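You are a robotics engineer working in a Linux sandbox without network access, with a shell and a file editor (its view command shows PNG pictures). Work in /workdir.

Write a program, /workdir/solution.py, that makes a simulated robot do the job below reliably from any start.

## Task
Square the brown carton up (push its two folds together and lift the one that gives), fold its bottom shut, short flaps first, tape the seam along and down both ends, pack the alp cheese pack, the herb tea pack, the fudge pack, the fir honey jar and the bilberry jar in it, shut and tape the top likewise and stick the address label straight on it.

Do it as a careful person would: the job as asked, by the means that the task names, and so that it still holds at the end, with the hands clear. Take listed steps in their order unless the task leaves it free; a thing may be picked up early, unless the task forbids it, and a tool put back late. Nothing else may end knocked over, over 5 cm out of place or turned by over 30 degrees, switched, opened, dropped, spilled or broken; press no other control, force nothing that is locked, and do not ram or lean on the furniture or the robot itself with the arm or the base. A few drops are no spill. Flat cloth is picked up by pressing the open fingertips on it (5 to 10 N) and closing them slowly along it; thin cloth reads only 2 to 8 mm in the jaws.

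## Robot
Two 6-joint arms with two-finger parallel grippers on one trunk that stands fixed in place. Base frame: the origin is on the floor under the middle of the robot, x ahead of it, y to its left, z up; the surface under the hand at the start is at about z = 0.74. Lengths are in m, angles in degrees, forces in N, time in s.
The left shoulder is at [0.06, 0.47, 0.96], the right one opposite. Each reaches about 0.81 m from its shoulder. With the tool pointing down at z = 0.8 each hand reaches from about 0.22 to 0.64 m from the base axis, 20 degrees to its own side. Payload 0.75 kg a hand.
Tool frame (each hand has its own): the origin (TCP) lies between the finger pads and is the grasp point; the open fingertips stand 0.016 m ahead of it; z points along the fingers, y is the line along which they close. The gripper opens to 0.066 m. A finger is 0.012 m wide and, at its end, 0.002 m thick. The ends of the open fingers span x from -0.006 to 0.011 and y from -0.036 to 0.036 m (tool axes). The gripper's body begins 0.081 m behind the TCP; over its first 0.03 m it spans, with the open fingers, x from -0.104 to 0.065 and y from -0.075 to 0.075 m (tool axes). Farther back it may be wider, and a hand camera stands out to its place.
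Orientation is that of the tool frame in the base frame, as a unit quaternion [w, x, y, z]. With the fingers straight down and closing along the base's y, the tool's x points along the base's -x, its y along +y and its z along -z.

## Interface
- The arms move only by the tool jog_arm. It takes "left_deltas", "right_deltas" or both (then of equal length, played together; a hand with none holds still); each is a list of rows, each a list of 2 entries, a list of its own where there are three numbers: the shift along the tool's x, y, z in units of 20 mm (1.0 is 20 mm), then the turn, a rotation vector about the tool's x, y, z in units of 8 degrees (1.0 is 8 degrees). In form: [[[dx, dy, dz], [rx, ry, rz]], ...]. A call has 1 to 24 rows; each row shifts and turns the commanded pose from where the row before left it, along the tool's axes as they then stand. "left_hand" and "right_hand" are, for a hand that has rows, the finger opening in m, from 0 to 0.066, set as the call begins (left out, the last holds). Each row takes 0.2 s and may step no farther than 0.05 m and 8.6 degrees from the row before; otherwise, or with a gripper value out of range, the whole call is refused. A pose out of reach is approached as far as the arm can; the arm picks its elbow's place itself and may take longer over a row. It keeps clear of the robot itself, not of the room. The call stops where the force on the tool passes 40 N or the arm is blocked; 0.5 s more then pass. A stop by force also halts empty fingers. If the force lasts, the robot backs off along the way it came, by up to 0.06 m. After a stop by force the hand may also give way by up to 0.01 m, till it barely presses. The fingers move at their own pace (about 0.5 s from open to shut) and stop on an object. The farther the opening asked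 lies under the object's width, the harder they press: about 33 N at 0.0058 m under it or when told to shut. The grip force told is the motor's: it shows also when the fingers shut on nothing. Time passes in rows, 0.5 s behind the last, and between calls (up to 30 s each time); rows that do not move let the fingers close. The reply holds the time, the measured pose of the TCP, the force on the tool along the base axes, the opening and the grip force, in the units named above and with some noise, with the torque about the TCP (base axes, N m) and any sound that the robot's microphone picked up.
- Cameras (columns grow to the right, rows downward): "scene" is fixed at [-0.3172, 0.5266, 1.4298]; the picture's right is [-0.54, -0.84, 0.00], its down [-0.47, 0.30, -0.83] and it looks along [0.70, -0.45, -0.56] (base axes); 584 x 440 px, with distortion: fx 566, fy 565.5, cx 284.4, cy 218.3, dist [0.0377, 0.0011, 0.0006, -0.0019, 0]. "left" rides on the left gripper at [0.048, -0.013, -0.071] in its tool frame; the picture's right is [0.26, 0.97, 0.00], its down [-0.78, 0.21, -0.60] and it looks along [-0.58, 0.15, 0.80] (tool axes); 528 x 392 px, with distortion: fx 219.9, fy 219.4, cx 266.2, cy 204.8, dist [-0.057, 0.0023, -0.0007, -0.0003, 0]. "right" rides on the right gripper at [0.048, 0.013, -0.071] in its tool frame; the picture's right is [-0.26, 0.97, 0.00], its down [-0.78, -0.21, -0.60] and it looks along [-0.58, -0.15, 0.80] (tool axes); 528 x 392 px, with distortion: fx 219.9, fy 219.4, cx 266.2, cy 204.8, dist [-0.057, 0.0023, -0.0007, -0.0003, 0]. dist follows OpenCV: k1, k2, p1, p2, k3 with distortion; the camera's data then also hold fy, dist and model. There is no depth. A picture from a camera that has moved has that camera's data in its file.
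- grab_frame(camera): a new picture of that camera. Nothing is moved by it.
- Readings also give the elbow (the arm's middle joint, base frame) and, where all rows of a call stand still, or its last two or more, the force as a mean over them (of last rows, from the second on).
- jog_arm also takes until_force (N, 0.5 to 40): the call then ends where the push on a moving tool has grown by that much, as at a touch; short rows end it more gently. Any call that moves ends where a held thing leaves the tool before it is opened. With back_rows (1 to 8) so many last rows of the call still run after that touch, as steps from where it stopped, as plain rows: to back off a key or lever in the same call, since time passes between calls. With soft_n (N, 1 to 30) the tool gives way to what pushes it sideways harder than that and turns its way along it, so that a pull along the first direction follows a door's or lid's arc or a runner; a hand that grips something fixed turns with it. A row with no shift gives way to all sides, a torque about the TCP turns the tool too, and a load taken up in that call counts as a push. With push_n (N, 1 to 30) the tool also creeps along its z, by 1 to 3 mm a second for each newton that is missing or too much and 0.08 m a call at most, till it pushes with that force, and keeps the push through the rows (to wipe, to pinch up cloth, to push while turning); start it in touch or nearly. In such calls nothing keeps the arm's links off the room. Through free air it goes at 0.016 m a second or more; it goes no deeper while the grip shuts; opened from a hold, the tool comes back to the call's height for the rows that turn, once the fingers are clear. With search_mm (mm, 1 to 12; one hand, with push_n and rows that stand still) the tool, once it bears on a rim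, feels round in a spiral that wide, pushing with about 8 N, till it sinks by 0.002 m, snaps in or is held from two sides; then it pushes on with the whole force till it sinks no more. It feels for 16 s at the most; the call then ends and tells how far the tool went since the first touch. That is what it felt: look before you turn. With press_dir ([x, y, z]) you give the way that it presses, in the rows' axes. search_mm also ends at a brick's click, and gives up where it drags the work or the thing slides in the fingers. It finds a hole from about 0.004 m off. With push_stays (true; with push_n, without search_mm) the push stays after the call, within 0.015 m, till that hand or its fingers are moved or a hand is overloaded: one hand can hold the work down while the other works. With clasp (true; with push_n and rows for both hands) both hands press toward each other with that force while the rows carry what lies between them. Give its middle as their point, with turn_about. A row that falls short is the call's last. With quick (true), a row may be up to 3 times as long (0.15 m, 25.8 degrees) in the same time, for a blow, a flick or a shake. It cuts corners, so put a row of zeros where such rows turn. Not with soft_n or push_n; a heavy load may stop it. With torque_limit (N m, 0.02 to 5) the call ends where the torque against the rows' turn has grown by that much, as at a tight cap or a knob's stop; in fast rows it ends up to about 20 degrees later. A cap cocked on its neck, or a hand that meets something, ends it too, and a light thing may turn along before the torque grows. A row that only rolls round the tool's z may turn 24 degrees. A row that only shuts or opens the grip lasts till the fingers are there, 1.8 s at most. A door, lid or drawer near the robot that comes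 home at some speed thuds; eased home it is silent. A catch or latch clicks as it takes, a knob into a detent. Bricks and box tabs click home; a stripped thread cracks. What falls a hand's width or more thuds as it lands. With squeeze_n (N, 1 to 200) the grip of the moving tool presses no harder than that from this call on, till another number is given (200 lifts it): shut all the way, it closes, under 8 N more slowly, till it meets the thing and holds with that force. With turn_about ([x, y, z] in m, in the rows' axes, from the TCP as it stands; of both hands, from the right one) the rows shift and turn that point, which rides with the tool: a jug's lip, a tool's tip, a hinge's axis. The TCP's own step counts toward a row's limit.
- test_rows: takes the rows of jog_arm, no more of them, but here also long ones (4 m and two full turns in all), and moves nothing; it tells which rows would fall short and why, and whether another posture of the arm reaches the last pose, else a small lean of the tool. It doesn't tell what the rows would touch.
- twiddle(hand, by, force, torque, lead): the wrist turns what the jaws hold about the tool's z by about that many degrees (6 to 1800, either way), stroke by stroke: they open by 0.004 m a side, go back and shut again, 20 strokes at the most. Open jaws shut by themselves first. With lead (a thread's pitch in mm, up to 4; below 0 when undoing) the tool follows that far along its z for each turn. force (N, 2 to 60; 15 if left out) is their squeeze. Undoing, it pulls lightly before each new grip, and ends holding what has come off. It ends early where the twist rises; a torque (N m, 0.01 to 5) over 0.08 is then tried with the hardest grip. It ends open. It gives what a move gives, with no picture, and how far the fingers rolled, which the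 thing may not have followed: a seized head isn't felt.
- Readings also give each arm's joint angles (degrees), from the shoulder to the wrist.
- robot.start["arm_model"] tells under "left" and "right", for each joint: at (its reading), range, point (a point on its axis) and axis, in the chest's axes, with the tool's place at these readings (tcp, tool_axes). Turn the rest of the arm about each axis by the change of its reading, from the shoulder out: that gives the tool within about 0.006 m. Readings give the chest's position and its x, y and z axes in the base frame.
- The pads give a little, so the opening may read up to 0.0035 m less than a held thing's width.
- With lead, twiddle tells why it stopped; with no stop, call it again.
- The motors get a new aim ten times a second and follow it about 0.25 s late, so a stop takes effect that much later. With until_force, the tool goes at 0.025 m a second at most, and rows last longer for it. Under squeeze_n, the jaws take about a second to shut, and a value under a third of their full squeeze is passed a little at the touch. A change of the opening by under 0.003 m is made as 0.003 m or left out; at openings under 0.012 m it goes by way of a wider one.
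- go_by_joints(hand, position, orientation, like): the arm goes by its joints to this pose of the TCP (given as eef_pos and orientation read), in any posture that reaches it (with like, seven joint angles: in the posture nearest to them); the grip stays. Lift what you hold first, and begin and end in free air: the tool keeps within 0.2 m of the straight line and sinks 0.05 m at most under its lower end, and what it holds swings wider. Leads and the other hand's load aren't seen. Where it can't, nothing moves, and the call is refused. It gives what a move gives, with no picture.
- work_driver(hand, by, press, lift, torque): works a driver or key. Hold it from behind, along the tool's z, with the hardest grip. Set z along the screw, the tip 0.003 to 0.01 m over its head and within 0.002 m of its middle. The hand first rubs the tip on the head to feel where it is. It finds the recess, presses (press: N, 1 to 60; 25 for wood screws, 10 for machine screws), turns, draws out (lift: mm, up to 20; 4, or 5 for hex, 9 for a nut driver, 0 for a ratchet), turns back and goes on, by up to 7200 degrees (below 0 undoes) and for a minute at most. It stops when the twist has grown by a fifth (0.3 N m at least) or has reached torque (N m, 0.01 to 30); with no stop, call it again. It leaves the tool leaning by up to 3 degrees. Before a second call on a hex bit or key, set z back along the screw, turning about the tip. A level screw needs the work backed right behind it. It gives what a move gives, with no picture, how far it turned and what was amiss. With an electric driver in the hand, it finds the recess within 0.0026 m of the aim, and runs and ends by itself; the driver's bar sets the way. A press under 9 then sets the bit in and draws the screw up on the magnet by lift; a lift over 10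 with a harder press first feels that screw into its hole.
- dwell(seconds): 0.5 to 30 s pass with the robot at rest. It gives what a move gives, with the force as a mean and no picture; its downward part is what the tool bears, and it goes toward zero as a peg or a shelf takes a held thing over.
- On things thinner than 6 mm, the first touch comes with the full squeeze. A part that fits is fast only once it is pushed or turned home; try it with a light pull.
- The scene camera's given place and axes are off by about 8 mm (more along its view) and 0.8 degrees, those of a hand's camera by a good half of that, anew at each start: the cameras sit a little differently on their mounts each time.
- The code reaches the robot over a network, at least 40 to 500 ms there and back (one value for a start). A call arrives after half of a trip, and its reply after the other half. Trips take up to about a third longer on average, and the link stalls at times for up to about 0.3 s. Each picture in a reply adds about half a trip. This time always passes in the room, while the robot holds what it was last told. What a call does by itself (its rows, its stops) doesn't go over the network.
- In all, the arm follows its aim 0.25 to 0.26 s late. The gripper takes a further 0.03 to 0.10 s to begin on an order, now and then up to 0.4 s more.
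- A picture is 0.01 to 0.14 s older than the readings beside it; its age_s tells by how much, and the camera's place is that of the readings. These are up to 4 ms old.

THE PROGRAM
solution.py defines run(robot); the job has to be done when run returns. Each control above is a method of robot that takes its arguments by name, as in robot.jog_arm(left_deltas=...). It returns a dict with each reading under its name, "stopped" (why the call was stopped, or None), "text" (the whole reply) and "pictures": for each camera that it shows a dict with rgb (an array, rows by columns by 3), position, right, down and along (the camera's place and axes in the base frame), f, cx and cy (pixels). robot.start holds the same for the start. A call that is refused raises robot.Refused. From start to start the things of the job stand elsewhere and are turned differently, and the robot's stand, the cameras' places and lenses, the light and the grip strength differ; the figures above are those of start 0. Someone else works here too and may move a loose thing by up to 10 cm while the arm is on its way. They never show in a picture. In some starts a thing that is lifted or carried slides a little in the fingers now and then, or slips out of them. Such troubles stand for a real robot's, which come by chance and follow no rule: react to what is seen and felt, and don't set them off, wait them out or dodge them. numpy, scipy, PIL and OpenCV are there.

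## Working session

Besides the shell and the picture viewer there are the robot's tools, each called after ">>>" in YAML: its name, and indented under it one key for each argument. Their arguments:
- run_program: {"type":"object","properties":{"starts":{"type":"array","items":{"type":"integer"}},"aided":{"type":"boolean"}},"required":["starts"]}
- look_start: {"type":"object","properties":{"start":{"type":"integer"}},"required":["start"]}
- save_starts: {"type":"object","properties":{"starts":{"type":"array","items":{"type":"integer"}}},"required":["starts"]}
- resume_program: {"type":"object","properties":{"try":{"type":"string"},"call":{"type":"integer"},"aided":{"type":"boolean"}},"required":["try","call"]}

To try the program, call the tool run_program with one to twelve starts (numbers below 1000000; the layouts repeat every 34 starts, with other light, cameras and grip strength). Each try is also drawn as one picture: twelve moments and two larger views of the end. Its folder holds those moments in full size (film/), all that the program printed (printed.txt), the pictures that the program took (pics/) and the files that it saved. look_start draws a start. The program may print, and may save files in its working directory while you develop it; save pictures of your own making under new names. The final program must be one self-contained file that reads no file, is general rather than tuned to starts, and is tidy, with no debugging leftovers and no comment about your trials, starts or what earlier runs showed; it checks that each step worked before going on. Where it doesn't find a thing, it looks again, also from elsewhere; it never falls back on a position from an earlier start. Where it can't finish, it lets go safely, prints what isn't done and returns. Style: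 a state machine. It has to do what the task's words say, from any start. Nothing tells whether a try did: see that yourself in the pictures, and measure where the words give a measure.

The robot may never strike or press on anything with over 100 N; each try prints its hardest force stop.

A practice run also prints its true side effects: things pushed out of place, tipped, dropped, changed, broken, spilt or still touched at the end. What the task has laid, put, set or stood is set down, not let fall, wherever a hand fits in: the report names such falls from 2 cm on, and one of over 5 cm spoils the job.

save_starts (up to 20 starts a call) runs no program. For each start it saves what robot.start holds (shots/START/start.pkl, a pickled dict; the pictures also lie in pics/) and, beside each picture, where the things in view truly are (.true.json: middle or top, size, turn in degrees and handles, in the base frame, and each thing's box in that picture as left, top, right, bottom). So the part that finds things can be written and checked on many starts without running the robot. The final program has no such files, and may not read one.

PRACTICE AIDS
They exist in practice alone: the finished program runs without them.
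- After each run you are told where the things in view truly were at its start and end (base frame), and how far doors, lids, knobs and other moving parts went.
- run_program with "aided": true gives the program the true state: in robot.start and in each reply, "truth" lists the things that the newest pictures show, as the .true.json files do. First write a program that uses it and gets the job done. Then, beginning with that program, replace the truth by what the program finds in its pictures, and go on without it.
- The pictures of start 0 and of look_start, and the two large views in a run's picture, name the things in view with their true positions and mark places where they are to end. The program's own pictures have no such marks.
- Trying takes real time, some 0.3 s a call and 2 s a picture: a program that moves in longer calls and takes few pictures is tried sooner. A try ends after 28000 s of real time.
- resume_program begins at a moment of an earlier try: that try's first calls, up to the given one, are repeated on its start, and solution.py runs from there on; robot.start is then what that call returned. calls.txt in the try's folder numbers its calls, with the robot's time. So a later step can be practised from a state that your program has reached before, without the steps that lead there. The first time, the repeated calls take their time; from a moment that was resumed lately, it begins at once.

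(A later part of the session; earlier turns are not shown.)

```bash
cd /workdir; cat src/p2_eye.py src/p3_things.py
```

```text
# ---------------------------------------------------------------- seeing

# Colours as ranges of log(R/G), log(B/G) and log(G), each measured from the colour of the table.
COLOURS = {
    "table": ((-0.1, -0.1, -1.5), (0.11, 0.1, 0.8)),
    "card": ((0.3, -2.5, -1.6), (1.25, 0.05, 1.2)),
    "yellow": ((0.12, -3, -1.2), (0.6, -0.3, 1.5)),
    "red": ((0.52, -0.16, -2), (3, 0.5, 1)),
    "orange": ((0.53, -3, -2), (3, -0.17, 1)),
    "green": ((-1, -1, -1.5), (0.1, -0.08, 1)),
    "white": ((0.1, 0, 0.08), (0.42, 0.45, 2)),
}


class Camera:
    def __init__(self, name, arm=None):
        self.name, self.arm = name, arm
        self.correction = np.zeros(6)       # how it sits off its given place: a shift and a rotation vector
        self.table_colour = np.zeros(3)


def nudge(error):
    return pose(error[:3], rotation(error[3:]))


class View:
    """An undistorted picture, where it was taken from, and which parts of it the arms hide."""

    def __init__(self, camera, picture, arms, gaps):
        self.camera = camera
        self.focus = vec(picture["f"], picture.get("fy", picture["f"]))
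        self.centre = vec(picture["cx"], picture["cy"])
        matrix = np.eye(3)
        matrix[[0, 1], [0, 1]], matrix[:2, 2] = self.focus, self.centre
        self.rgb = cv2.undistort(np.ascontiguousarray(picture["rgb"]), matrix, vec(*picture.get("dist", [0] * 5)))
        self.mount = pose(picture["position"], Rotation.from_matrix(
            np.column_stack([picture["right"], picture["down"], picture["along"]])).as_matrix())
        if camera.arm:
            self.read = camera.arm.read
            self.mount = np.linalg.inv(camera.arm.tool(self.read)) @ self.mount
        hidden = cv2.dilate((self.rgb.max(2) == 0).astype(np.uint8), np.ones((3, 3)))
        for arm, gap in zip(arms, gaps):
            self.blank_out(hidden, arm, gap)
        self.open = (hidden == 0).astype(np.float32)
        self.maps = {}

    def blank_out(self, hidden, arm, gap):
        if arm is self.camera.arm:
            for side in (-1, 1):
                outline = [(a * width, side * (gap / 2 + y), z) for z, width, thick in FINGER_OUTLINE
                           for a in (-1, 1) for y in (-0.003, thick)]
                local = within(self.mount, outline)
                local[:, 2] = np.maximum(local[:, 2], 0.004)
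                cv2.fillConvexPoly(hidden, cv2.convexHull(self.pixels(local).astype(np.int32)), 1)
            return
        centres, radii = arm.balls(arm.read + arm.offsets, gap, NO_LOAD)
        for point, radius in zip(within(self.frame(), centres[0]), radii + 0.012):
            if point[2] > 0.03:
                size = self.focus[0] * radius * np.linalg.norm(point) / point[2] ** 2
                cv2.circle(hidden, self.pixels(point).astype(int).tolist(), int(min(size, 300)), 1, -1)

    def frame(self, offsets=None, correction=None):
        camera = self.camera
        placed = self.mount @ nudge(camera.correction if correction is None else correction)
        if camera.arm:
            return camera.arm.tool(self.read + (camera.arm.offsets if offsets is None else offsets)) @ placed
        return placed

    def pixels(self, local):
        return local[..., :2] / np.maximum(local[..., 2:], 1e-3) * self.focus + self.centre

    def rays(self, pixels):
        return np.column_stack([(pixels - self.centre) / self.focus, np.ones(len(pixels))])

    @staticmethod
    def sample(image, pixels):
        return map_coordinates(image, [pixels[..., 1], pixels[..., 0]], order=1)

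    def tones(self):
        logs = np.log(cv2.GaussianBlur(self.rgb.astype(np.float32), (0, 0), 0.7) + 4)
        red, green, blue = np.moveaxis(logs, 2, 0)
        return np.dstack([red - green, blue - green, green]) - self.camera.table_colour.astype(np.float32)

    def likeness(self, colour):
        """How well each pixel fits a named colour, from 0 to 1."""
        if colour == "anything" and colour not in self.maps:
            self.maps[colour] = cv2.morphologyEx(1 - self.likeness("table"), cv2.MORPH_CLOSE, np.ones((5, 5)))
        if colour not in self.maps:
            low, high = np.array(COLOURS[colour], np.float32)
            tones = self.tones()
            inside = np.minimum(tones - low, high - tones) / np.array([0.12, 0.12, 0.3], np.float32)
            self.maps[colour] = np.clip(inside.min(2) + 0.5, 0, 1)
        return self.maps[colour]

    def seen(self, colour, points):
        """The likeness at points in the room, and whether each of them is in plain view."""
        local = within(self.frame(), points)
        pixels = self.pixels(local)
        return self.sample(self.likeness(colour), pixels), (self.sample(self.open, pixels) > 0.9) & (local[..., 2] > 0.03)


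FINGER_OUTLINE = [(0.019, 0.011, 0.005), (-0.04, 0.032, 0.028), (-0.058, 0.034, 0.03)]


def balance(camera, views):
    """Learns the colour of the table in a camera's pictures, against which all other colours are judged."""
    camera.table_colour = np.zeros(3)
    tones = np.concatenate([view.tones()[view.open > 0][::7] for view in views if view.camera is camera])
    camera.table_colour = np.median(tones[(tones[:, 0] + tones[:, 1] < -0.28) & (tones[:, 2] > 3.7)], 0)


# A shape is an array of parallelograms, each given by a corner and the two sides that leave it.

def placed(frame, shape):
    moved = shape @ frame[:3, :3].T
    moved[:, 0] += frame[:3, 3]
    return moved


def plate(low, high):
    """A level rectangle at the height of high."""
    return np.array([[(low[0], low[1], high[2]), (high[0] - low[0], 0, 0), (0, high[1] - low[1], 0)]], float)


def cuboid(low, high):
    low, sides = vec(*low), np.diag(vec(*high) - low)
    return np.array([(low + far * sides[k], sides[k - 1], sides[k - 2]) for k in range(3) for far in (0, 1)])


def disc(x, y, z, radius):
    rim = np.array([(x, y, z) + radius * 1.013 * heading(a) for a in np.arange(17) * 22.5])
    return np.array([(rim[k], rim[k + 1] - rim[k], rim[k + 9] - rim[k]) for k in range(8)])


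def cylinder(radius, low, high):
    rim = np.array([radius * 1.013 * heading(a) + low * Z for a in np.arange(17) * 22.5])
    return np.concatenate([disc(0, 0, high, radius), [(a, b - a, (high - low) * Z) for a, b in zip(rim, rim[1:])]])


def first_hit(shape, rays):
    """The depth at which each ray from the origin first meets a shape."""
    corner, a, b = shape[:, 0], shape[:, 1], shape[:, 2]
    normal = np.cross(a, b)
    scale = (normal * normal).sum(1, keepdims=True)
    depth = (corner * normal).sum(1) / (rays @ normal.T + 1e-15)
    hit = depth > 0
    for dual in np.cross(b, normal) / scale, np.cross(normal, a) / scale:
        hit &= np.abs(depth * (rays @ dual.T) - (corner * dual).sum(1) - 0.5) <= 0.5
    return np.where(hit, depth, np.inf).min(1)


def rim_marks(shape, spacing):
    """Marks along the sides of all faces: the face, and the weights of its corner and sides for place and way."""
    faces, places, ways = [], [], []
    for face, sides in enumerate(np.linalg.norm(shape[:, 1:], axis=2)):
        for k, far in itertools.product((0, 1), (0, 1)):
            count = int(sides[k] / spacing) + 1
            weights = np.ones((count, 3))
            weights[:, 1 + k], weights[:, 2 - k] = (np.arange(count) + 0.5) / count, far
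            faces += [face] * count
            places.append(weights)
            ways += [np.eye(3)[1 + k]] * count
    return np.array(faces), np.vstack(places), np.array(ways)


def edges_in_sight(view, frame, shape, marks, hiders=(), creases=False):
    """The marks on a shape's outline (and creases): their numbers, their places before the camera, their
    outward normals in the picture, and which of them are on the outline."""
    faces, places, ways = marks
    shape = placed(np.linalg.inv(frame), shape)
    local = np.einsum("nk,nkj->nj", places, shape[faces])
    pixels = view.pixels(local)
    way = view.pixels(local + 0.001 * unit(np.einsum("nk,nkj->nj", ways, shape[faces]))) - pixels
    index = np.flatnonzero((local[:, 2] > 0.04)
                           & (np.linalg.norm(way, axis=1) > 0.0003 * view.focus[0] / np.abs(local[:, 2])))
    depth, pixels, normals = local[index, 2], pixels[index], unit(way[index])[:, ::-1] * (1, -1)
    ahead, behind = (np.isfinite(first_hit(shape, view.rays(pixels + k * normals))) for k in (0.7, -0.7))
    normals[ahead] *= -1
    outline = ahead != behind
    keep = outline & np.isinf(first_hit(shape, view.rays(pixels + 3.5 * normals)))
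    if creases:
        keep |= ahead & behind & (first_hit(shape, view.rays(pixels)) > depth - 0.008)
    if len(hiders):
        nearer = [first_hit(placed(np.linalg.inv(frame), hiders), view.rays(pixels + k * normals)) for k in (-3, 3)]
        keep &= np.minimum(*nearer) > depth
    return index[keep], local[index[keep]], normals[keep], outline[keep]


def outline_score(views, colour, shape, shifts):
    """For each of several shifts of a shape, how well the colour lies inside its outline and not outside."""
    score = 0
    for view in views:
        frame = view.frame()
        _, local, normals, _ = edges_in_sight(view, frame, shape, rim_marks(shape, 0.025))
        points, outward = carry(frame, local) + shifts[:, None], normals @ frame[:3, :2].T
        (inner, inner_clear), (outer, outer_clear) = (view.seen(colour, points + k * outward) for k in (-0.012, 0.012))
        score = score + ((1.3 * inner - outer - 0.3) * inner_clear * outer_clear).sum(1)
    return score


def brightness_steps(view, shape, marks):
    """How much the brightness changes, as a logarithm, at each of the marks in plain view."""
    _, local, normals, _ = edges_in_sight(view, view.frame(), shape, marks, creases=True)
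    lines = view.pixels(local)[:, None] + np.arange(-3, 4)[:, None] * normals[:, None]
    levels = view.sample(np.log(view.rgb.sum(2) + 30.0), lines)[(view.sample(view.open, lines) > 0.9).all(1)]
    return np.abs(levels[:, 2:] - levels[:, :-2]).max(1, initial=0)


def find_edges(view, frame, shape, marks, colour, reach, hiders, creases):
    """Pairs the marks in view with edges in a picture.

    Returns their numbers, their normals, how far out each one's edge lies, the trust in that, and which are outline.
    """
    index, local, normals, outline = edges_in_sight(view, frame, shape, marks, hiders, creases)
    keep = view.sample(view.open, view.pixels(local)) > 0.9
    index, depth, pixels, normals, outline = (a[keep] for a in (index, local[:, 2], view.pixels(local), normals, outline))
    if not len(index):
        return index, normals, np.zeros(0), np.zeros(0), outline
    span = int(np.clip(reach * view.focus[0] / np.median(depth), 3, 45))
    steps = np.arange(-span - 3, span + 4)
    lines = pixels[:, None] + steps[:, None] * normals[:, None]
    like, clear = view.sample(view.likeness(colour), lines), view.sample(view.open, lines) > 0.9
    rgb = np.stack([view.sample(view.rgb[..., k].astype(np.float32), lines) for k in range(3)], -1) + 10
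    slope = np.linalg.norm(rgb[:, 2:] - rgb[:, :-2], axis=2) / np.linalg.norm(rgb[:, 1:-1], axis=2)
    inner, outer = (like[:, :-6] + like[:, 1:-5]) / 2, (like[:, 5:-1] + like[:, 6:]) / 2
    strength = np.minimum(slope[:, 2:-2] / 0.15, 1)
    trust = np.maximum(outline[:, None] * (inner - outer) * np.sqrt(strength), creases * 0.6 * strength * inner * outer)
    trust *= clear[:, :-6] & clear[:, 6:] & (slope[:, 2:-2] >= np.maximum(slope[:, 1:-3], slope[:, 3:-1]))
    best = np.argmax(trust * (1 - 0.5 * (steps[3:-3] / span) ** 2) * (1 + slope[:, 2:-2]), 1)
    rows = np.arange(len(index))
    before, peak, after = (slope[rows, best + k] for k in (1, 2, 3))
    offsets = steps[best + 3] + np.clip(0.5 * (after - before) / (2 * peak - before - after + 1e-6), -0.5, 0.5)
    return index, normals, offsets, np.where(trust[rows, best] > 0.25, trust[rows, best], 0), outline


@dataclass
class Fit:
    values: np.ndarray
    spread: np.ndarray      # the standard deviation of each value
    support: float          # the share of the outline in view that lies on an edge
    marks: int              # how many marks of the outline are in view


SLACK = vec(0.002, 0.002, 0.002, 0.35, 0.35, 0.35)


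def fit(views, model, colour, start, spread, reach=0.03, spacing=0.008, hiders=(), creases=False, place=None):
    """Finds the values for which the shape model(values) best matches the edges in some views.

    start and spread are what is known beforehand, and reach is how far off the shape may be at first.
    place(view, values) gives the cameras' poses where those are sought too. Each view may also slip a little.
    """
    values, spread = vec(*start), vec(*spread)
    slips = np.zeros((len(views), 6))
    marks = faces, places, _ = rim_marks(model(values), spacing)
    for span in np.r_[np.geomspace(reach, 0.003, 3 + int(reach / 0.008)), 0.003]:
        trials = values + np.vstack([np.zeros(len(values)), np.diag(spread * 0.01)])
        shapes = np.array([model(trial) for trial in trials])
        stiffness, pull = np.eye(len(values)), (start - values) / spread
        found, outline_marks, updates = 0, 0, []
        for view, slip in zip(views, slips):
            frames = np.array([place(view, trial) for trial in trials] if place else [view.frame()]) @ nudge(slip)
            index, normals, offsets, trust, outline = find_edges(view, frames[0], shapes[0], marks, colour, span,
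                                                                 hiders, creases and span < 0.012)
            points = np.einsum("nk,tnkj->tnj", places[index], shapes[:, faces[index]])
            local = (points - frames[:, None, :3, 3]) @ frames[:, :3, :3]
            local = np.concatenate([local, [within(nudge(step), local[0]) for step in np.diag(SLACK * 0.01)]])
            pixels = view.pixels(local)
            slopes = ((pixels[1:] - pixels[0]) * normals).sum(2) / 0.01
            tolerance = np.maximum(0.4 * span * view.focus[0] / local[0, :, 2], 0.8)
            weights = trust / (1 + (offsets / tolerance) ** 2) ** 2 / (2 * tolerance ** 2)
            normal, right = (slopes * weights) @ slopes.T, (slopes * weights) @ offsets
            own = np.linalg.inv(normal[-6:, -6:] + np.eye(6))
            coupling, own_pull = normal[:-6, -6:], right[-6:] - slip / SLACK
            stiffness += normal[:-6, :-6] - coupling @ own @ coupling.T
            pull += right[:-6] - coupling @ own @ own_pull
            updates.append((own, coupling, own_pull))
            found += (outline & (trust > 0) & (np.abs(offsets) < 2)).sum()
            outline_marks += outline.sum()
        step = np.linalg.solve(stiffness, pull)
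        values = values + step * spread
        slips += [own @ (own_pull - step @ coupling) * SLACK for own, coupling, own_pull in updates]
    return Fit(values, np.sqrt(np.diag(np.linalg.inv(stiffness))) * spread, found / (outline_marks + 10), outline_marks)


CELL = 0.005
GRID = np.stack(np.meshgrid(np.arange(0.05, 0.86, CELL), np.arange(-0.8, 0.8, CELL), 0, indexing="ij"), -1)[:, :, 0]
EVERYWHERE = np.ones(GRID.shape[:2], bool)


def plan_view(views, colour, height, region=EVERYWHERE):
    """The likeness to a colour over cells of a level grid, as all views that see each cell agree on it."""
    points = GRID[region] + height * Z
    total, count = 0, 0
    for view in views:
        like, clear = view.seen(colour, points)
        weight = clear * unit(points - view.frame()[:3, 3])[:, 2] ** 4
        total, count = total + weight * like, count + weight
    plan = np.zeros(region.shape, np.float32)
    plan[region] = total / (count + 0.02)
    return plan


def spot(views, colour, outline, shape, yaws, border, region=EVERYWHERE):
    """Where a shape's footprint best covers a colour with none of it around: x, y, yaw and a score up to 1."""
    corners = shape[:, None, 0] + vec((0, 0), (1, 0), (1, 1), (0, 1)) @ shape[:, 1:]
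    size = int((np.linalg.norm(corners[..., :2], axis=-1).max() + border) / CELL) + 1
    cells = cv2.dilate(np.uint8(region), np.ones((2 * size + 1,) * 2)) > 0
    tinted, solid = (plan_view(views, name, TABLE + shape[:, 0, 2].max(), cells) for name in (colour, outline))
    like = np.minimum(cv2.dilate(tinted, np.ones((5, 5))), solid)
    best = np.zeros(4)
    for yaw in yaws:
        inside = np.zeros((2 * size + 1,) * 2, np.uint8)
        for face in (corners @ spin(Z, yaw).T)[..., 1::-1] / CELL + size:
            cv2.fillConvexPoly(inside, np.round(face).astype(np.int32), 1)
        around = cv2.dilate(inside, np.ones((3, 3)), iterations=int(border / CELL)) - inside
        kernel = (inside / inside.sum() - around / around.sum()).astype(np.float32)
        score = cv2.filter2D(like, -1, kernel, borderType=cv2.BORDER_CONSTANT) * region
        cell = np.unravel_index(score.argmax(), score.shape)
        if score[cell] > best[3]:
            best = vec(*GRID[cell][:2], yaw, score[cell])
    return best


def on_table(x, y, yaw):
    return pose((x, y, TABLE), spin(Z, yaw))


# ---------------------------------------------------------------- the things

HALF_LENGTH, HALF_WIDTH, FLAP, BOARD = 0.12175, 0.08675, 0.086, 0.0035
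HINGES = vec(0.052, 0.056, 0.052, 0.056)        # from the middle of the walls: end, side, end, side
END, SIDE, TOP = HALF_LENGTH + BOARD / 2, HALF_WIDTH + BOARD / 2, HINGES[1] + BOARD     # the outside, once it is shut


def panels(starts, ends, upper, lower):
    """The outer faces of four walls, anticlockwise round z, then of their upper and their lower flaps."""
    along = ends - starts
    outward = np.cross(unit(along), Z)
    faces = [(starts + BOARD / 2 * outward - HINGES[:, None] * Z, along, 2 * HINGES[:, None] * Z)]
    for up, angles in (Z, upper[:, None]), (-Z, lower[:, None]):
        normal = cos(angles) * outward + sin(angles) * up
        faces.append((starts + 0.003 * unit(along) + HINGES[:, None] * up + BOARD / 2 * normal,
                      along - 0.006 * unit(along), FLAP * (cos(angles) * up - sin(angles) * outward)))
    return np.concatenate([np.stack(face, 1) for face in faces])


@dataclass
class Carton:
    """The opened carton. Its frame lies in the middle of the walls, with x along the seam and z out of one end.

    The flaps at that end, folded in by the angles in upper, are those at +x, +y, -x and -y.
    """
    frame: np.ndarray
    shear: float = 90.0
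    upper: np.ndarray = field(default_factory=lambda: np.zeros(4))
    lower: np.ndarray = field(default_factory=lambda: np.zeros(4))

    @property
    def corners(self):
        return vec((1,), (1,), (-1,), (-1,)) * HALF_LENGTH * X + vec((-1,), (1,), (1,), (-1,)) * HALF_WIDTH * heading(self.shear)

    @property
    def shape(self):
        return placed(self.frame, panels(self.corners, np.roll(self.corners, -1, 0), self.upper, self.lower))

    @property
    def blocks(self):
        half = vec(HALF_LENGTH + HALF_WIDTH * abs(cos(self.shear)), HALF_WIDTH, HINGES[1]) + BOARD / 2
        return [Block(self.frame, half)] + self.panel_blocks[4:]

    @property
    def panel_blocks(self):
        return [Block(pose(corner + (a + b) / 2, axes_from(np.cross(a, b), b)),
                      vec(np.linalg.norm(a), np.linalg.norm(b), BOARD) / 2) for corner, a, b in self.shape]

    def outward(self, flap):
        return self.frame[:3, :3] @ heading(90 * flap)

    def normal(self, flap, angle):
        """Straight out of the outer face of one of the upper flaps, when that is folded by an angle."""
        return cos(angle) * self.outward(flap) + sin(angle) * self.frame[:3, 2]

    def on_flap(self, flap, angle, radius, along=0.0, off=0.0):
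        """A point over a flap's middle plane: radius from its crease, along the crease (x or y) and off the plane."""
        hinge = heading(90 * flap) * (HALF_LENGTH, HALF_WIDTH, 0) + HINGES[flap] * Z + along * (X if flap % 2 else Y)
        return carry(self.frame, hinge) + radius * self.normal(flap, angle + 90) + off * self.normal(flap, angle)

    def sought(self, views):
        """The carton shifted and turned to where its outline best shows in some views."""
        patch = vec(*itertools.product(*[np.arange(-2, 3) * 0.016] * 2, [0]))
        best, most = self, -np.inf
        for x, y, turn in itertools.product((-0.08, 0, 0.08), (-0.08, 0, 0.08), range(-40, 41, 8)):
            frame = pose(self.frame[:3, 3] + (x, y, 0), spin(Z, turn) @ self.frame[:3, :3])
            scores = outline_score(views, "card", replace(self, frame=frame).shape, patch)
            if scores.max() > most:
                best, most = replace(self, frame=shifted(frame, patch[scores.argmax()])), scores.max()
        return best

    def flap_angle(self, views, flap, angles):
        """The least of some angles at which the pictures show a sharp edge along the rim of an upper flap."""
        scores = []
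        for angle in angles:
            shape = replace(self, upper=np.where(np.arange(4) == flap, angle, self.upper)).shape
            marks = faces, places, _ = rim_marks(shape, 0.006)
            marks = [part[(faces == 4 + flap) & (places[:, 2] > 0.3)] for part in marks]
            steps = np.concatenate([brightness_steps(view, shape, marks) for view in views])
            scores.append(np.minimum(steps / 0.2, 1).sum() / (len(steps) + 15))
        return angles[np.argmax(np.array(scores) >= 0.9 * max(scores))]

    def found(self, views, hiders, shift, turn, shear, flaps):
        """The carton as it shows in some views, given how far each of its measures may be off, and the fit."""
        def model(values):
            rise = self.frame[2, 1] * HALF_WIDTH * (sin(self.shear + values[3]) - sin(self.shear))
            frame = pose(self.frame[:3, 3] + (*values[:2], rise), spin(Z, values[2]) @ self.frame[:3, :3])
            return Carton(frame, self.shear + values[3], self.upper + values[4:], self.lower)

        spread = np.maximum(np.r_[shift, shift, turn, shear, np.zeros(4) + flaps], 1e-4)
        result = fit(views, lambda values: model(values).shape, "card", np.zeros(8), spread,
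                     max(2 * shift, 0.02), 0.008, hiders, creases=True)
        return model(result.values), result


# The carton's axes when it lies with its bottom toward the robot.
LYING = np.column_stack([-Y, Z, -X])
FOLD = 0.205                # from the middle of the flat carton to either fold
FLAT = placed(pose(axes=LYING), panels(
    vec((0.035, 0.0022, 0), (0.205, 0.0123, 0), (-0.035, 0.0118, 0), (-0.205, 0.0018, 0)),
    vec((0.205, 0.0082, 0), (-0.035, 0.0123, 0), (-0.205, 0.0058, 0), (0.035, 0.0018, 0)), np.zeros(4), np.zeros(4)))


def lying(place, shear):
    return on_table(*place) @ pose((BOARD / 2 + HALF_WIDTH * sin(shear)) * Z, LYING)


def flat_of(carton):
    """Where the lying carton would be if it were folded flat."""
    middle = carry(carton.frame, (FOLD - 0.12 - HALF_WIDTH * cos(carton.shear)) * X)
    return vec(*middle[:2], azimuth(-carton.frame[:3, 2]))


def calibrate(views, cameras, guess):
    """Finds the flat carton, and with it the errors of the arms' readings and of the cameras' places."""
    def share(camera, values):
        first = 3 + 12 * cameras.index(camera)
        return values[first:first + 6], values[first + 6:first + 12]

    spread = [0.03, 0.03, 5]
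    for camera in cameras:
        spread += [3] * 6 + [0.003] * 3 + [0.4] * 3 if camera.arm else [1e-3] * 6 + [0.006] * 3 + [0.6] * 3
    result = fit(views, lambda values: placed(on_table(*values[:3]), FLAT), "card",
                 np.r_[guess, np.zeros(12 * len(cameras))], spread, reach=0.06,
                 place=lambda view, values: view.frame(*share(view.camera, values)))
    for camera in cameras:
        offsets, camera.correction = share(camera, result.values)
        if camera.arm:
            camera.arm.offsets = offsets
    return result



@dataclass(eq=False)
class Thing:
    """Something that stands on the table: how it looks, how big it is and where it was last seen."""
    name: str
    colour: str
    face: np.ndarray        # the level part of it that has this colour
    shape: np.ndarray
    low: np.ndarray         # two corners of a cuboid round it
    high: np.ndarray
    yaws: range
    outline: str = "anything"
    parts: tuple = ()       # smaller cuboids that fit it better
    squeeze: float = 15.0   # how hard it may be gripped
    place: np.ndarray = None

    @property
    def frame(self):
        return on_table(*self.place)

    @property
    def block(self):
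        return Block.spanning(self.low, self.high, self.frame)

    @property
    def blocks(self):
        return [Block.spanning(low, high, self.frame) for low, high in self.parts] or [self.block]

    def moved(self, move):
        """Its place after a shift, and a turn about its middle."""
        middle = (self.low + self.high) / 2
        return self.place + move + (spin(Z, self.place[2]) - spin(Z, self.place[2] + move[2])) @ middle

    def find(self, views, region, hiders=()):
        """Looks for the thing over some cells of the grid and keeps its place. Tells whether it was found."""
        best = 0.35
        for _ in range(3):
            *guess, score = spot(views, self.colour, self.outline, self.face, self.yaws, 0.015, region)
            if score < 0.15 or best > 0.55:
                break
            result = fit(views, lambda values: placed(on_table(*values), self.shape), self.outline, guess,
                         (0.015, 0.015, 15 if len(self.yaws) > 1 else 1e-3), 0.012, 0.005, hiders)
            if result.support > best:
                best, self.place, self.last = result.support, result.values, (score, result.support)
            region = region & ~near(vec(*guess), 0.04)
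        return best > 0.35


def pack(name, colour, length, width, height):
    low, high = vec(-length / 2, -width / 2, 0), vec(length / 2, width / 2, height)
    return Thing(name, colour, plate(low, high), cuboid(low, high), low, high, range(-90, 90, 10), squeeze=5.5)


def jar(name, colour):
    return Thing(name, colour, disc(0, 0, 0.049, 0.025), cylinder(0.0255, 0.004, 0.049),
                 vec(-0.026, -0.026, 0), vec(0.026, 0.026, 0.049), range(1))


def goods():
    return [pack("alp cheese pack", "yellow", 0.085, 0.052, 0.042), pack("herb tea pack", "green", 0.09, 0.05, 0.045),
            pack("fudge pack", "red", 0.08, 0.048, 0.032), jar("fir honey jar", "yellow"), jar("bilberry jar", "white")]


# The tape gun's frame has its origin on the side plate at the nose, z along the roller and x from the handle to the nose.
ROLL, ROLLER, ROLLER_RADIUS = vec(-0.112, 0.061, 0), vec(-0.006, 0.001, 0.029), 0.012
GUN = np.concatenate([
    cuboid((-0.294, 0.0235, 0.012), (-0.165, 0.0445, 0.046)),
    placed(pose(ROLL), cylinder(0.0545, 0.004, 0.054)), placed(pose(ROLL), disc(0, 0, 0.004, 0.0545)),
    placed(pose(ROLLER), cylinder(ROLLER_RADIUS, -0.026, 0.027)), disc(*ROLLER[:2], 0.002, ROLLER_RADIUS),
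    [((-0.06, 0.075, 0.005), (0.043, -0.08, 0), (0, 0, 0.048)),                 # the tape on its way to the roller
     ((-0.186, 0.075, 0.002), (0.106, 0, 0), (0, -0.058, 0)),                   # the side plate
     ((-0.003, 0.01, 0.002), (-0.077, 0.065, 0), (-0.1, 0, 0)),
     ((-0.186, 0.017, 0.002), (0.18, -0.02, 0), (0, 0.013, 0))]])
GUN_PARTS = (((-0.296, 0.022, 0), (-0.165, 0.047, 0.047)), ((-0.167, 0.01, 0), (-0.057, 0.095, 0.058)),
             ((-0.146, 0.005, 0), (-0.078, 0.116, 0.058)), ((-0.08, -0.015, 0), (0.015, 0.045, 0.058)))


def tape_gun():
    face = np.concatenate([plate((-0.294, 0.023), (-0.165, 0.045, 0.05)), disc(*ROLL[:2], 0.05, 0.048)])
    return Thing("tape gun", "red", face, GUN, vec(-0.296, -0.015, 0), vec(0.015, 0.117, 0.058), range(-60, 61, 4),
                 parts=GUN_PARTS)


# The label's frame has x along the label, from its free end toward the feeder's back.
FEEDER = 0.075
LABEL = plate((-0.057, -0.038), (0.057, 0.038, 0))


def address_label():
    face = placed(pose(FEEDER * Z), LABEL)
    return Thing("address label", "white", face, face, vec(-0.035, -0.062, 0), vec(0.087, 0.062, FEEDER),
                 range(-60, 61, 6), "white")


def near(point, radius):
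    """The cells of the grid round a point."""
    return np.linalg.norm(GRID[..., :2] - point[:2], axis=-1) < radius


def table_edge(views):
    """How far ahead the table begins."""
    table = plan_view(views, "table", TABLE)[:, np.abs(GRID[0, :, 1]) < 0.55] > 0.5
    return np.percentile(GRID[np.argmax(table[:, table.any(0)], 0), 0, 0], 25)


def leaflet_block(views, beyond):
    """The room that the leaflet takes up at the back of the table, found from the white along its foot."""
    white = (plan_view(views, "white", TABLE + 0.005) > 0.5) & (GRID[..., 0] > beyond) & (np.abs(GRID[..., 1]) < 0.45)
    cells = GRID[cv2.morphologyEx(white.astype(np.uint8), cv2.MORPH_OPEN, np.ones((1, 17))) > 0]
    foot = cells[:, 0].min() if len(cells) else GRID[-1, 0, 0]
    return Block.spanning((0, -0.36, -0.1), (0.2, 0.36, 0.31), pose((foot - 0.01, 0, TABLE), spin(Y, 22)))
```

```bash
cd /workdir; cat src/p4_cell.py
```

```text
# ---------------------------------------------------------------- the workplace

# Joint angles from which either hand's camera looks over its half of the table.
SURVEY = vec((90, 14, 128, -104, 63, -80), (81, -3, 118, -69, 50, -117), (73, 2, 128, -50, 52, 11),
             (70, 0, 114, -16, 56, 21), (15, 0, 106, 6, 97, 0), (11, 2, 107, -22, 80, -89),
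             (25, 38, 62, 15, 105, -79), (38, 29, 54, 31, 87, 115), (14, 25, 84, 57, 78, 101),
             (8, 25, 107, 83, 65, 94), (0, 19, 83, 33, 86, 72))
UNSEEN = [Block.spanning((-1, -1, 0), (1, 1, 0.85)), Block.spanning((0.57, -0.35, 0), (1, 0.35, 0.95)),
          Block.spanning((0.63, -0.35, 0), (1, 0.35, 1.07))]
RESTING = vec(15, -15, 110, 0, 85, 15)


class Cell:
    """The robot and what it knows about the things on its table."""

    def __init__(self, robot):
        self.robot = robot
        self.body = Body(robot)
        self.left, self.right = self.arms = self.body.arms
        self.cameras = {name: Camera(name, arm) for name, arm in
                        (("left", self.left), ("right", self.right), ("scene", None))}
        self.goods, self.gun, self.label = goods(), tape_gun(), address_label()
        self.loose = []             # the things that stand on the table
        self.fixed = UNSEEN
        self.edge = self.flat = self.carton = None
        self.held = None            # the tape gun's frame in that of the right hand, while that holds it

    def blocks(self, *but, carton=True):
        """What the arms have to keep clear of."""
        things = [block for thing in self.loose if thing not in but for block in thing.blocks]
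        if carton and self.carton:
            things += self.carton.blocks
        elif carton and self.flat is not None:
            things.append(Block.spanning((-0.142, -0.205, 0), (0.142, 0.205, 0.013), on_table(*self.flat)))
        return self.fixed + things

    def hiders(self, *but):
        shapes = [placed(thing.frame, cuboid(thing.low, thing.high) if thing is self.label else thing.shape)
                  for thing in self.loose if thing not in but]
        if self.held is not None and self.gun not in but:
            shapes.append(placed(self.right.where @ self.held, GUN))
        return np.concatenate(shapes) if shapes else ()

    def travel(self, goals, gaps=None):
        self.body.travel(goals, self.blocks(), gaps)

    def snap(self, *names):
        gaps = [self.body.opening(arm) for arm in self.arms]
        return [View(self.cameras[name], self.robot.grab_frame(camera=name)["pictures"][name], self.arms, gaps)
                for name in names]

    def rate(self, arm, ways, blocks, gap=None, touching=True, other=None):
        """For ways (lists of tool poses): a cost that grows as reach or room run short, and their joint angles."""
        ways = np.asarray(ways)
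        q, margins = arm.joints(ways.reshape(-1, 4, 4))
        q, margins = q.reshape(len(ways), -1, 6), margins.reshape(len(ways), -1).min(1)
        swing = np.abs(np.diff(q, axis=1, prepend=q[:, :1])).max((1, 2))
        fine = (margins > 0) & (swing < 60)
        room = np.full(len(ways), -1.0)
        if fine.any():
            room[fine] = arm.clearance(q[fine].reshape(-1, 6), blocks, other, gap, touching).reshape(fine.sum(), -1).min(1)
        costs = np.maximum(1 - margins / 12, 0) ** 2 + 2 * np.maximum(1 - room / 0.016, 0) ** 2
        return np.where(fine & (room > -0.004), costs, np.inf), q

    def ranked(self, arm, way, options, blocks, dislike=lambda *option: 0, **conditions):
        """The options for which the arm can follow way(*option), the easiest first: cost, option, joint angles."""
        options = list(options)
        costs, q = self.rate(arm, [way(*option) for option in options], blocks, **conditions)
        costs += [dislike(*option) for option in options] + 0.3 * np.linalg.norm((q[:, 0] - arm.aim) * JOINT_LEVER, axis=1)
        if not np.isfinite(costs.min()):
            raise Trouble(f"the {arm.name} arm has no way to get there")
        return [(costs[k], options[k], q[k]) for k in np.argsort(costs) if np.isfinite(costs[k])]

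    def choose(self, *arguments, **conditions):
        return self.ranked(*arguments, **conditions)[0][1]

    def choose_pair(self, lefts, rights, gaps, dislike=lambda left, right: 0):
        """Of the ranked options of both arms, the easiest two with which they keep clear of each other."""
        pairs = sorted(((a[0] + b[0] + dislike(a[1], b[1]), a, b) for a in lefts[:150] for b in rights[:300]),
                       key=lambda pair: pair[0])
        best, least = None, np.inf
        for cost, left, right in pairs[:4000]:
            if cost > least:
                break
            apart = self.left.apart(left[2], self.right.balls(right[2], gaps[1]), gaps[0]).min()
            cost += 3 * max(1 - apart / 0.03, 0) ** 2
            if apart > 0.005 and cost < least:
                best, least = {self.left: left[1], self.right: right[1]}, cost
        if not best:
            raise Trouble("the hands would be in each other's way")
        say(best.values(), round(least, 2))
        return best

    def vantage(self, arm, point, distance, azimuths, elevations=(40, 50, 60), other=None):
        """A tool pose from which the hand's camera sees a point, clear of its own fingers."""
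        eye, sight = vec(0.048, 0.013 * arm.mirror, -0.071), axes_from(vec(-0.25, -0.065 * arm.mirror, 0.97), Y)

        def way(toward, elevation, roll, farther):
            ray = -cos(elevation) * heading(toward) - sin(elevation) * Z
            axes = axes_from(ray, heading(toward + 90)) @ spin(Z, roll) @ sight.T
            return [pose(point - distance * farther * ray - axes @ eye, axes)]

        options = itertools.product(azimuths, elevations, range(0, 360, 45), (1, 1.2))
        return way(*self.choose(arm, way, options, self.blocks(), lambda *option: option[3] / 2,
                                gap=OPEN, touching=False, other=other))[0]

    def look(self, point, distance, azimuths, **options):
        """Pictures of a point from the scene camera and from the hands given, each from one of its azimuths."""
        goals, other = {}, None
        for arm in self.arms:
            if arm not in azimuths:
                other = arm.balls(arm.aim)
        for arm, choices in azimuths.items():
            goals[arm] = self.vantage(arm, point, distance, choices, other=other, **options)
            other = arm.balls(arm.joints(goals[arm])[0], OPEN)
        self.travel(goals, {arm: OPEN for arm in goals})
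        return self.snap(*(arm.name for arm in goals), "scene")

    def look_round(self, point, distance=0.33):
        sides = {self.left: range(60, 141, 20), self.right: range(-140, -59, 20)}
        return self.look(point, distance, {arm: sides[arm] for arm in self.arms if not len(arm.load)})

    def survey(self):
        """Looks over the whole table, learns the errors of arms and cameras, and finds everything."""
        views = []
        for k, q in enumerate(SURVEY):
            self.travel({arm: q for arm in self.arms}, {arm: OPEN for arm in self.arms})
            views += self.snap("left", "right", *["scene"] * (k == 5))
        for camera in self.cameras.values():
            balance(camera, views)
        *guess, score = spot(views, "card", "card", FLAT, range(-50, 51, 5), 0.03)
        result = calibrate(views, list(self.cameras.values()), guess)
        if score < 0.3 or result.support < 0.4:
            raise Trouble("the flat carton was not found")
        for arm in self.arms:
            arm.aim = arm.read + arm.offsets
        self.flat, self.edge = result.values[:3], table_edge(views)
        leaflet = leaflet_block(views, self.flat[0] + 0.1)
        self.loose = []
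        for thing in self.goods + [self.gun, self.label]:
            free = (GRID[..., 0] > self.edge) & (leaflet.distance(GRID + TABLE * Z) > 0.01)
            for block in self.blocks()[len(self.fixed):]:
                free &= block.distance(GRID + (TABLE + 0.005) * Z) > 0.012
            side = np.sign(GRID[..., 1] - self.flat[1]) == (-1 if thing is self.gun or thing is self.label else 1)
            if not (thing.find(views, free & side) or thing.find(views, free)):
                raise Trouble(f"the {thing.name} was not found")
            self.loose.append(thing)
        self.fixed = [leaflet]

    def find_lying(self):
        """Finds the carton as it lies on one of its walls, flat or opened by any angle."""
        centre = self.carton.frame[:3, 3] if self.carton else on_table(*self.flat)[:3, 3]
        views, best = self.look_round(centre, 0.36), 0.42
        for shear in ([self.carton.shear] if self.carton else []) + [0, 20, 45, 70]:
            if shear:
                guess = Carton(lying((*centre[:2], self.flat[2]), shear), shear).sought(views)
                carton, result = guess.found(views, self.hiders(), 0.015, 6, 8, 1)
                carton, result = carton.found(views, self.hiders(), 0.008, 3, 4, 1)
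                flat = flat_of(carton)
            else:
                *guess, _ = spot(views, "card", "card", FLAT, self.flat[2] + np.arange(-40, 41, 5), 0.03, near(centre, 0.25))
                result = fit(views, lambda values: placed(on_table(*values), FLAT), "card", guess, (0.02, 0.02, 5), 0.025,
                             hiders=self.hiders())
                carton, flat = None, result.values
                say('flat', flat, round(result.support, 2))
            if result.support > best:
                best, self.carton, self.flat = result.support, carton, flat
            if best > 0.6:
                break
        if best == 0.42:
            raise Trouble("the carton was not found")

    def find_carton(self, views, shift=0.015, turn=6, shear=3, flaps=3):
        """Brings what is known of the opened carton up to date, given how far it may be off."""
        fits = [self.carton.found(views, self.hiders(), shift, turn, shear, flaps)]
        for wide in True, False:
            carton, result = max(fits, key=lambda pair: pair[1].support)
            if result.support < 0.65:
                fits.append((self.carton.sought(views) if wide else carton).found(views, self.hiders(), 0.015, 6, shear, flaps))
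        carton, result = max(fits, key=lambda pair: pair[1].support)
        if result.support < 0.42:
            raise Trouble("the carton does not show where it should be")
        self.carton = carton

    def likeliest(self, guesses):
        """Of some named guesses at how the carton stands, the one that a fresh look bears out best."""
        views = self.look_round(vec(*self.carton.frame[:2, 3], TABLE + 0.1), 0.4)
        fits = [(name, *guess.sought(views).found(views, self.hiders(), 0.015, 6, 8, 5)) for name, guess in guesses]
        name, carton, result = max(fits, key=lambda entry: entry[2].support)
        if result.support < 0.45:
            raise Trouble("the carton does not stand or lie in a way that can be worked with")
        return name, carton

    def inspect(self, shift=0.012, flaps=6, search=()):
        """Looks at the standing carton from both sides. The short flaps are sought among the angles in search."""
        views = self.look_round(self.carton.frame[:3, 3] + 0.04 * Z)
        self.find_carton(views, shift, 400 * shift, 4, flaps)
        if len(search):
            self.carton.upper[::2] = [self.carton.flap_angle(views, flap, search) for flap in (0, 2)]
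            say('short flaps', self.carton.upper)
        return views

    def confirm(self, name, shape, colour, *but):
        """Checks, from where the hands are, that a thing still is where it was seen."""
        result = fit(self.snap("left", "right", "scene"), lambda values: placed(pose((*values, 0)), shape), colour,
                     (0, 0), (0.003, 0.003), 0.012, hiders=self.hiders(*but))
        say('confirm', name, result.values, round(result.support, 2), result.marks)
        if result.marks > 20 and result.support < 0.3:
            raise Trouble(f"the {name} has been moved")

    def find_thing(self, thing, distance=0.22, arm=None):
        """Takes a close look at a thing, and a wider one if it has been moved."""
        arm = arm or (self.left if thing.place[1] > 0 else self.right)
        for radius, farther in (0.02, 1), (0.14, 1.5), (0.3, 1.7):
            centre = thing.block.frame[:3, 3]
            toward = azimuth(arm.shoulder - centre)
            views = self.look(centre, distance * farther, {arm: toward + vec(-40, 0, 40)}, elevations=(65, 80))
            if farther > 1:
                views += self.look(centre, distance * farther, {arm: toward + vec(-100, 100)})
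            region = near(thing.place, radius) & (GRID[..., 0] > self.edge)
            for other in self.loose:
                if other is not thing and other.colour == thing.colour:
                    region &= other.block.distance(GRID + (TABLE + 0.01) * Z) > 0
            if thing.find(views[:1] if farther == 1 else views, region, self.hiders(thing)):
                return self.find_thing(thing, distance, arm) if farther > 1 else None
        raise Trouble(f"the {thing.name} was not found")

    def confirm_carton(self):
        self.confirm("carton", self.carton.shape if self.carton else placed(on_table(*self.flat), FLAT), "card")

    def confirm_thing(self, thing):
        self.confirm(thing.name, placed(thing.frame, thing.shape), thing.outline, thing)

    def approach(self, goals, gaps, backs, check=None, step=0.015):
        """Travels to points short of the goals by the given shifts, makes a last check, then goes straight in."""
        self.travel({arm: shifted(goal, backs[arm]) for arm, goal in goals.items()}, gaps)
        if check:
            check()
        self.body.trim(*goals, tolerance=0.003)
        self.body.move(goals, step=step)
```

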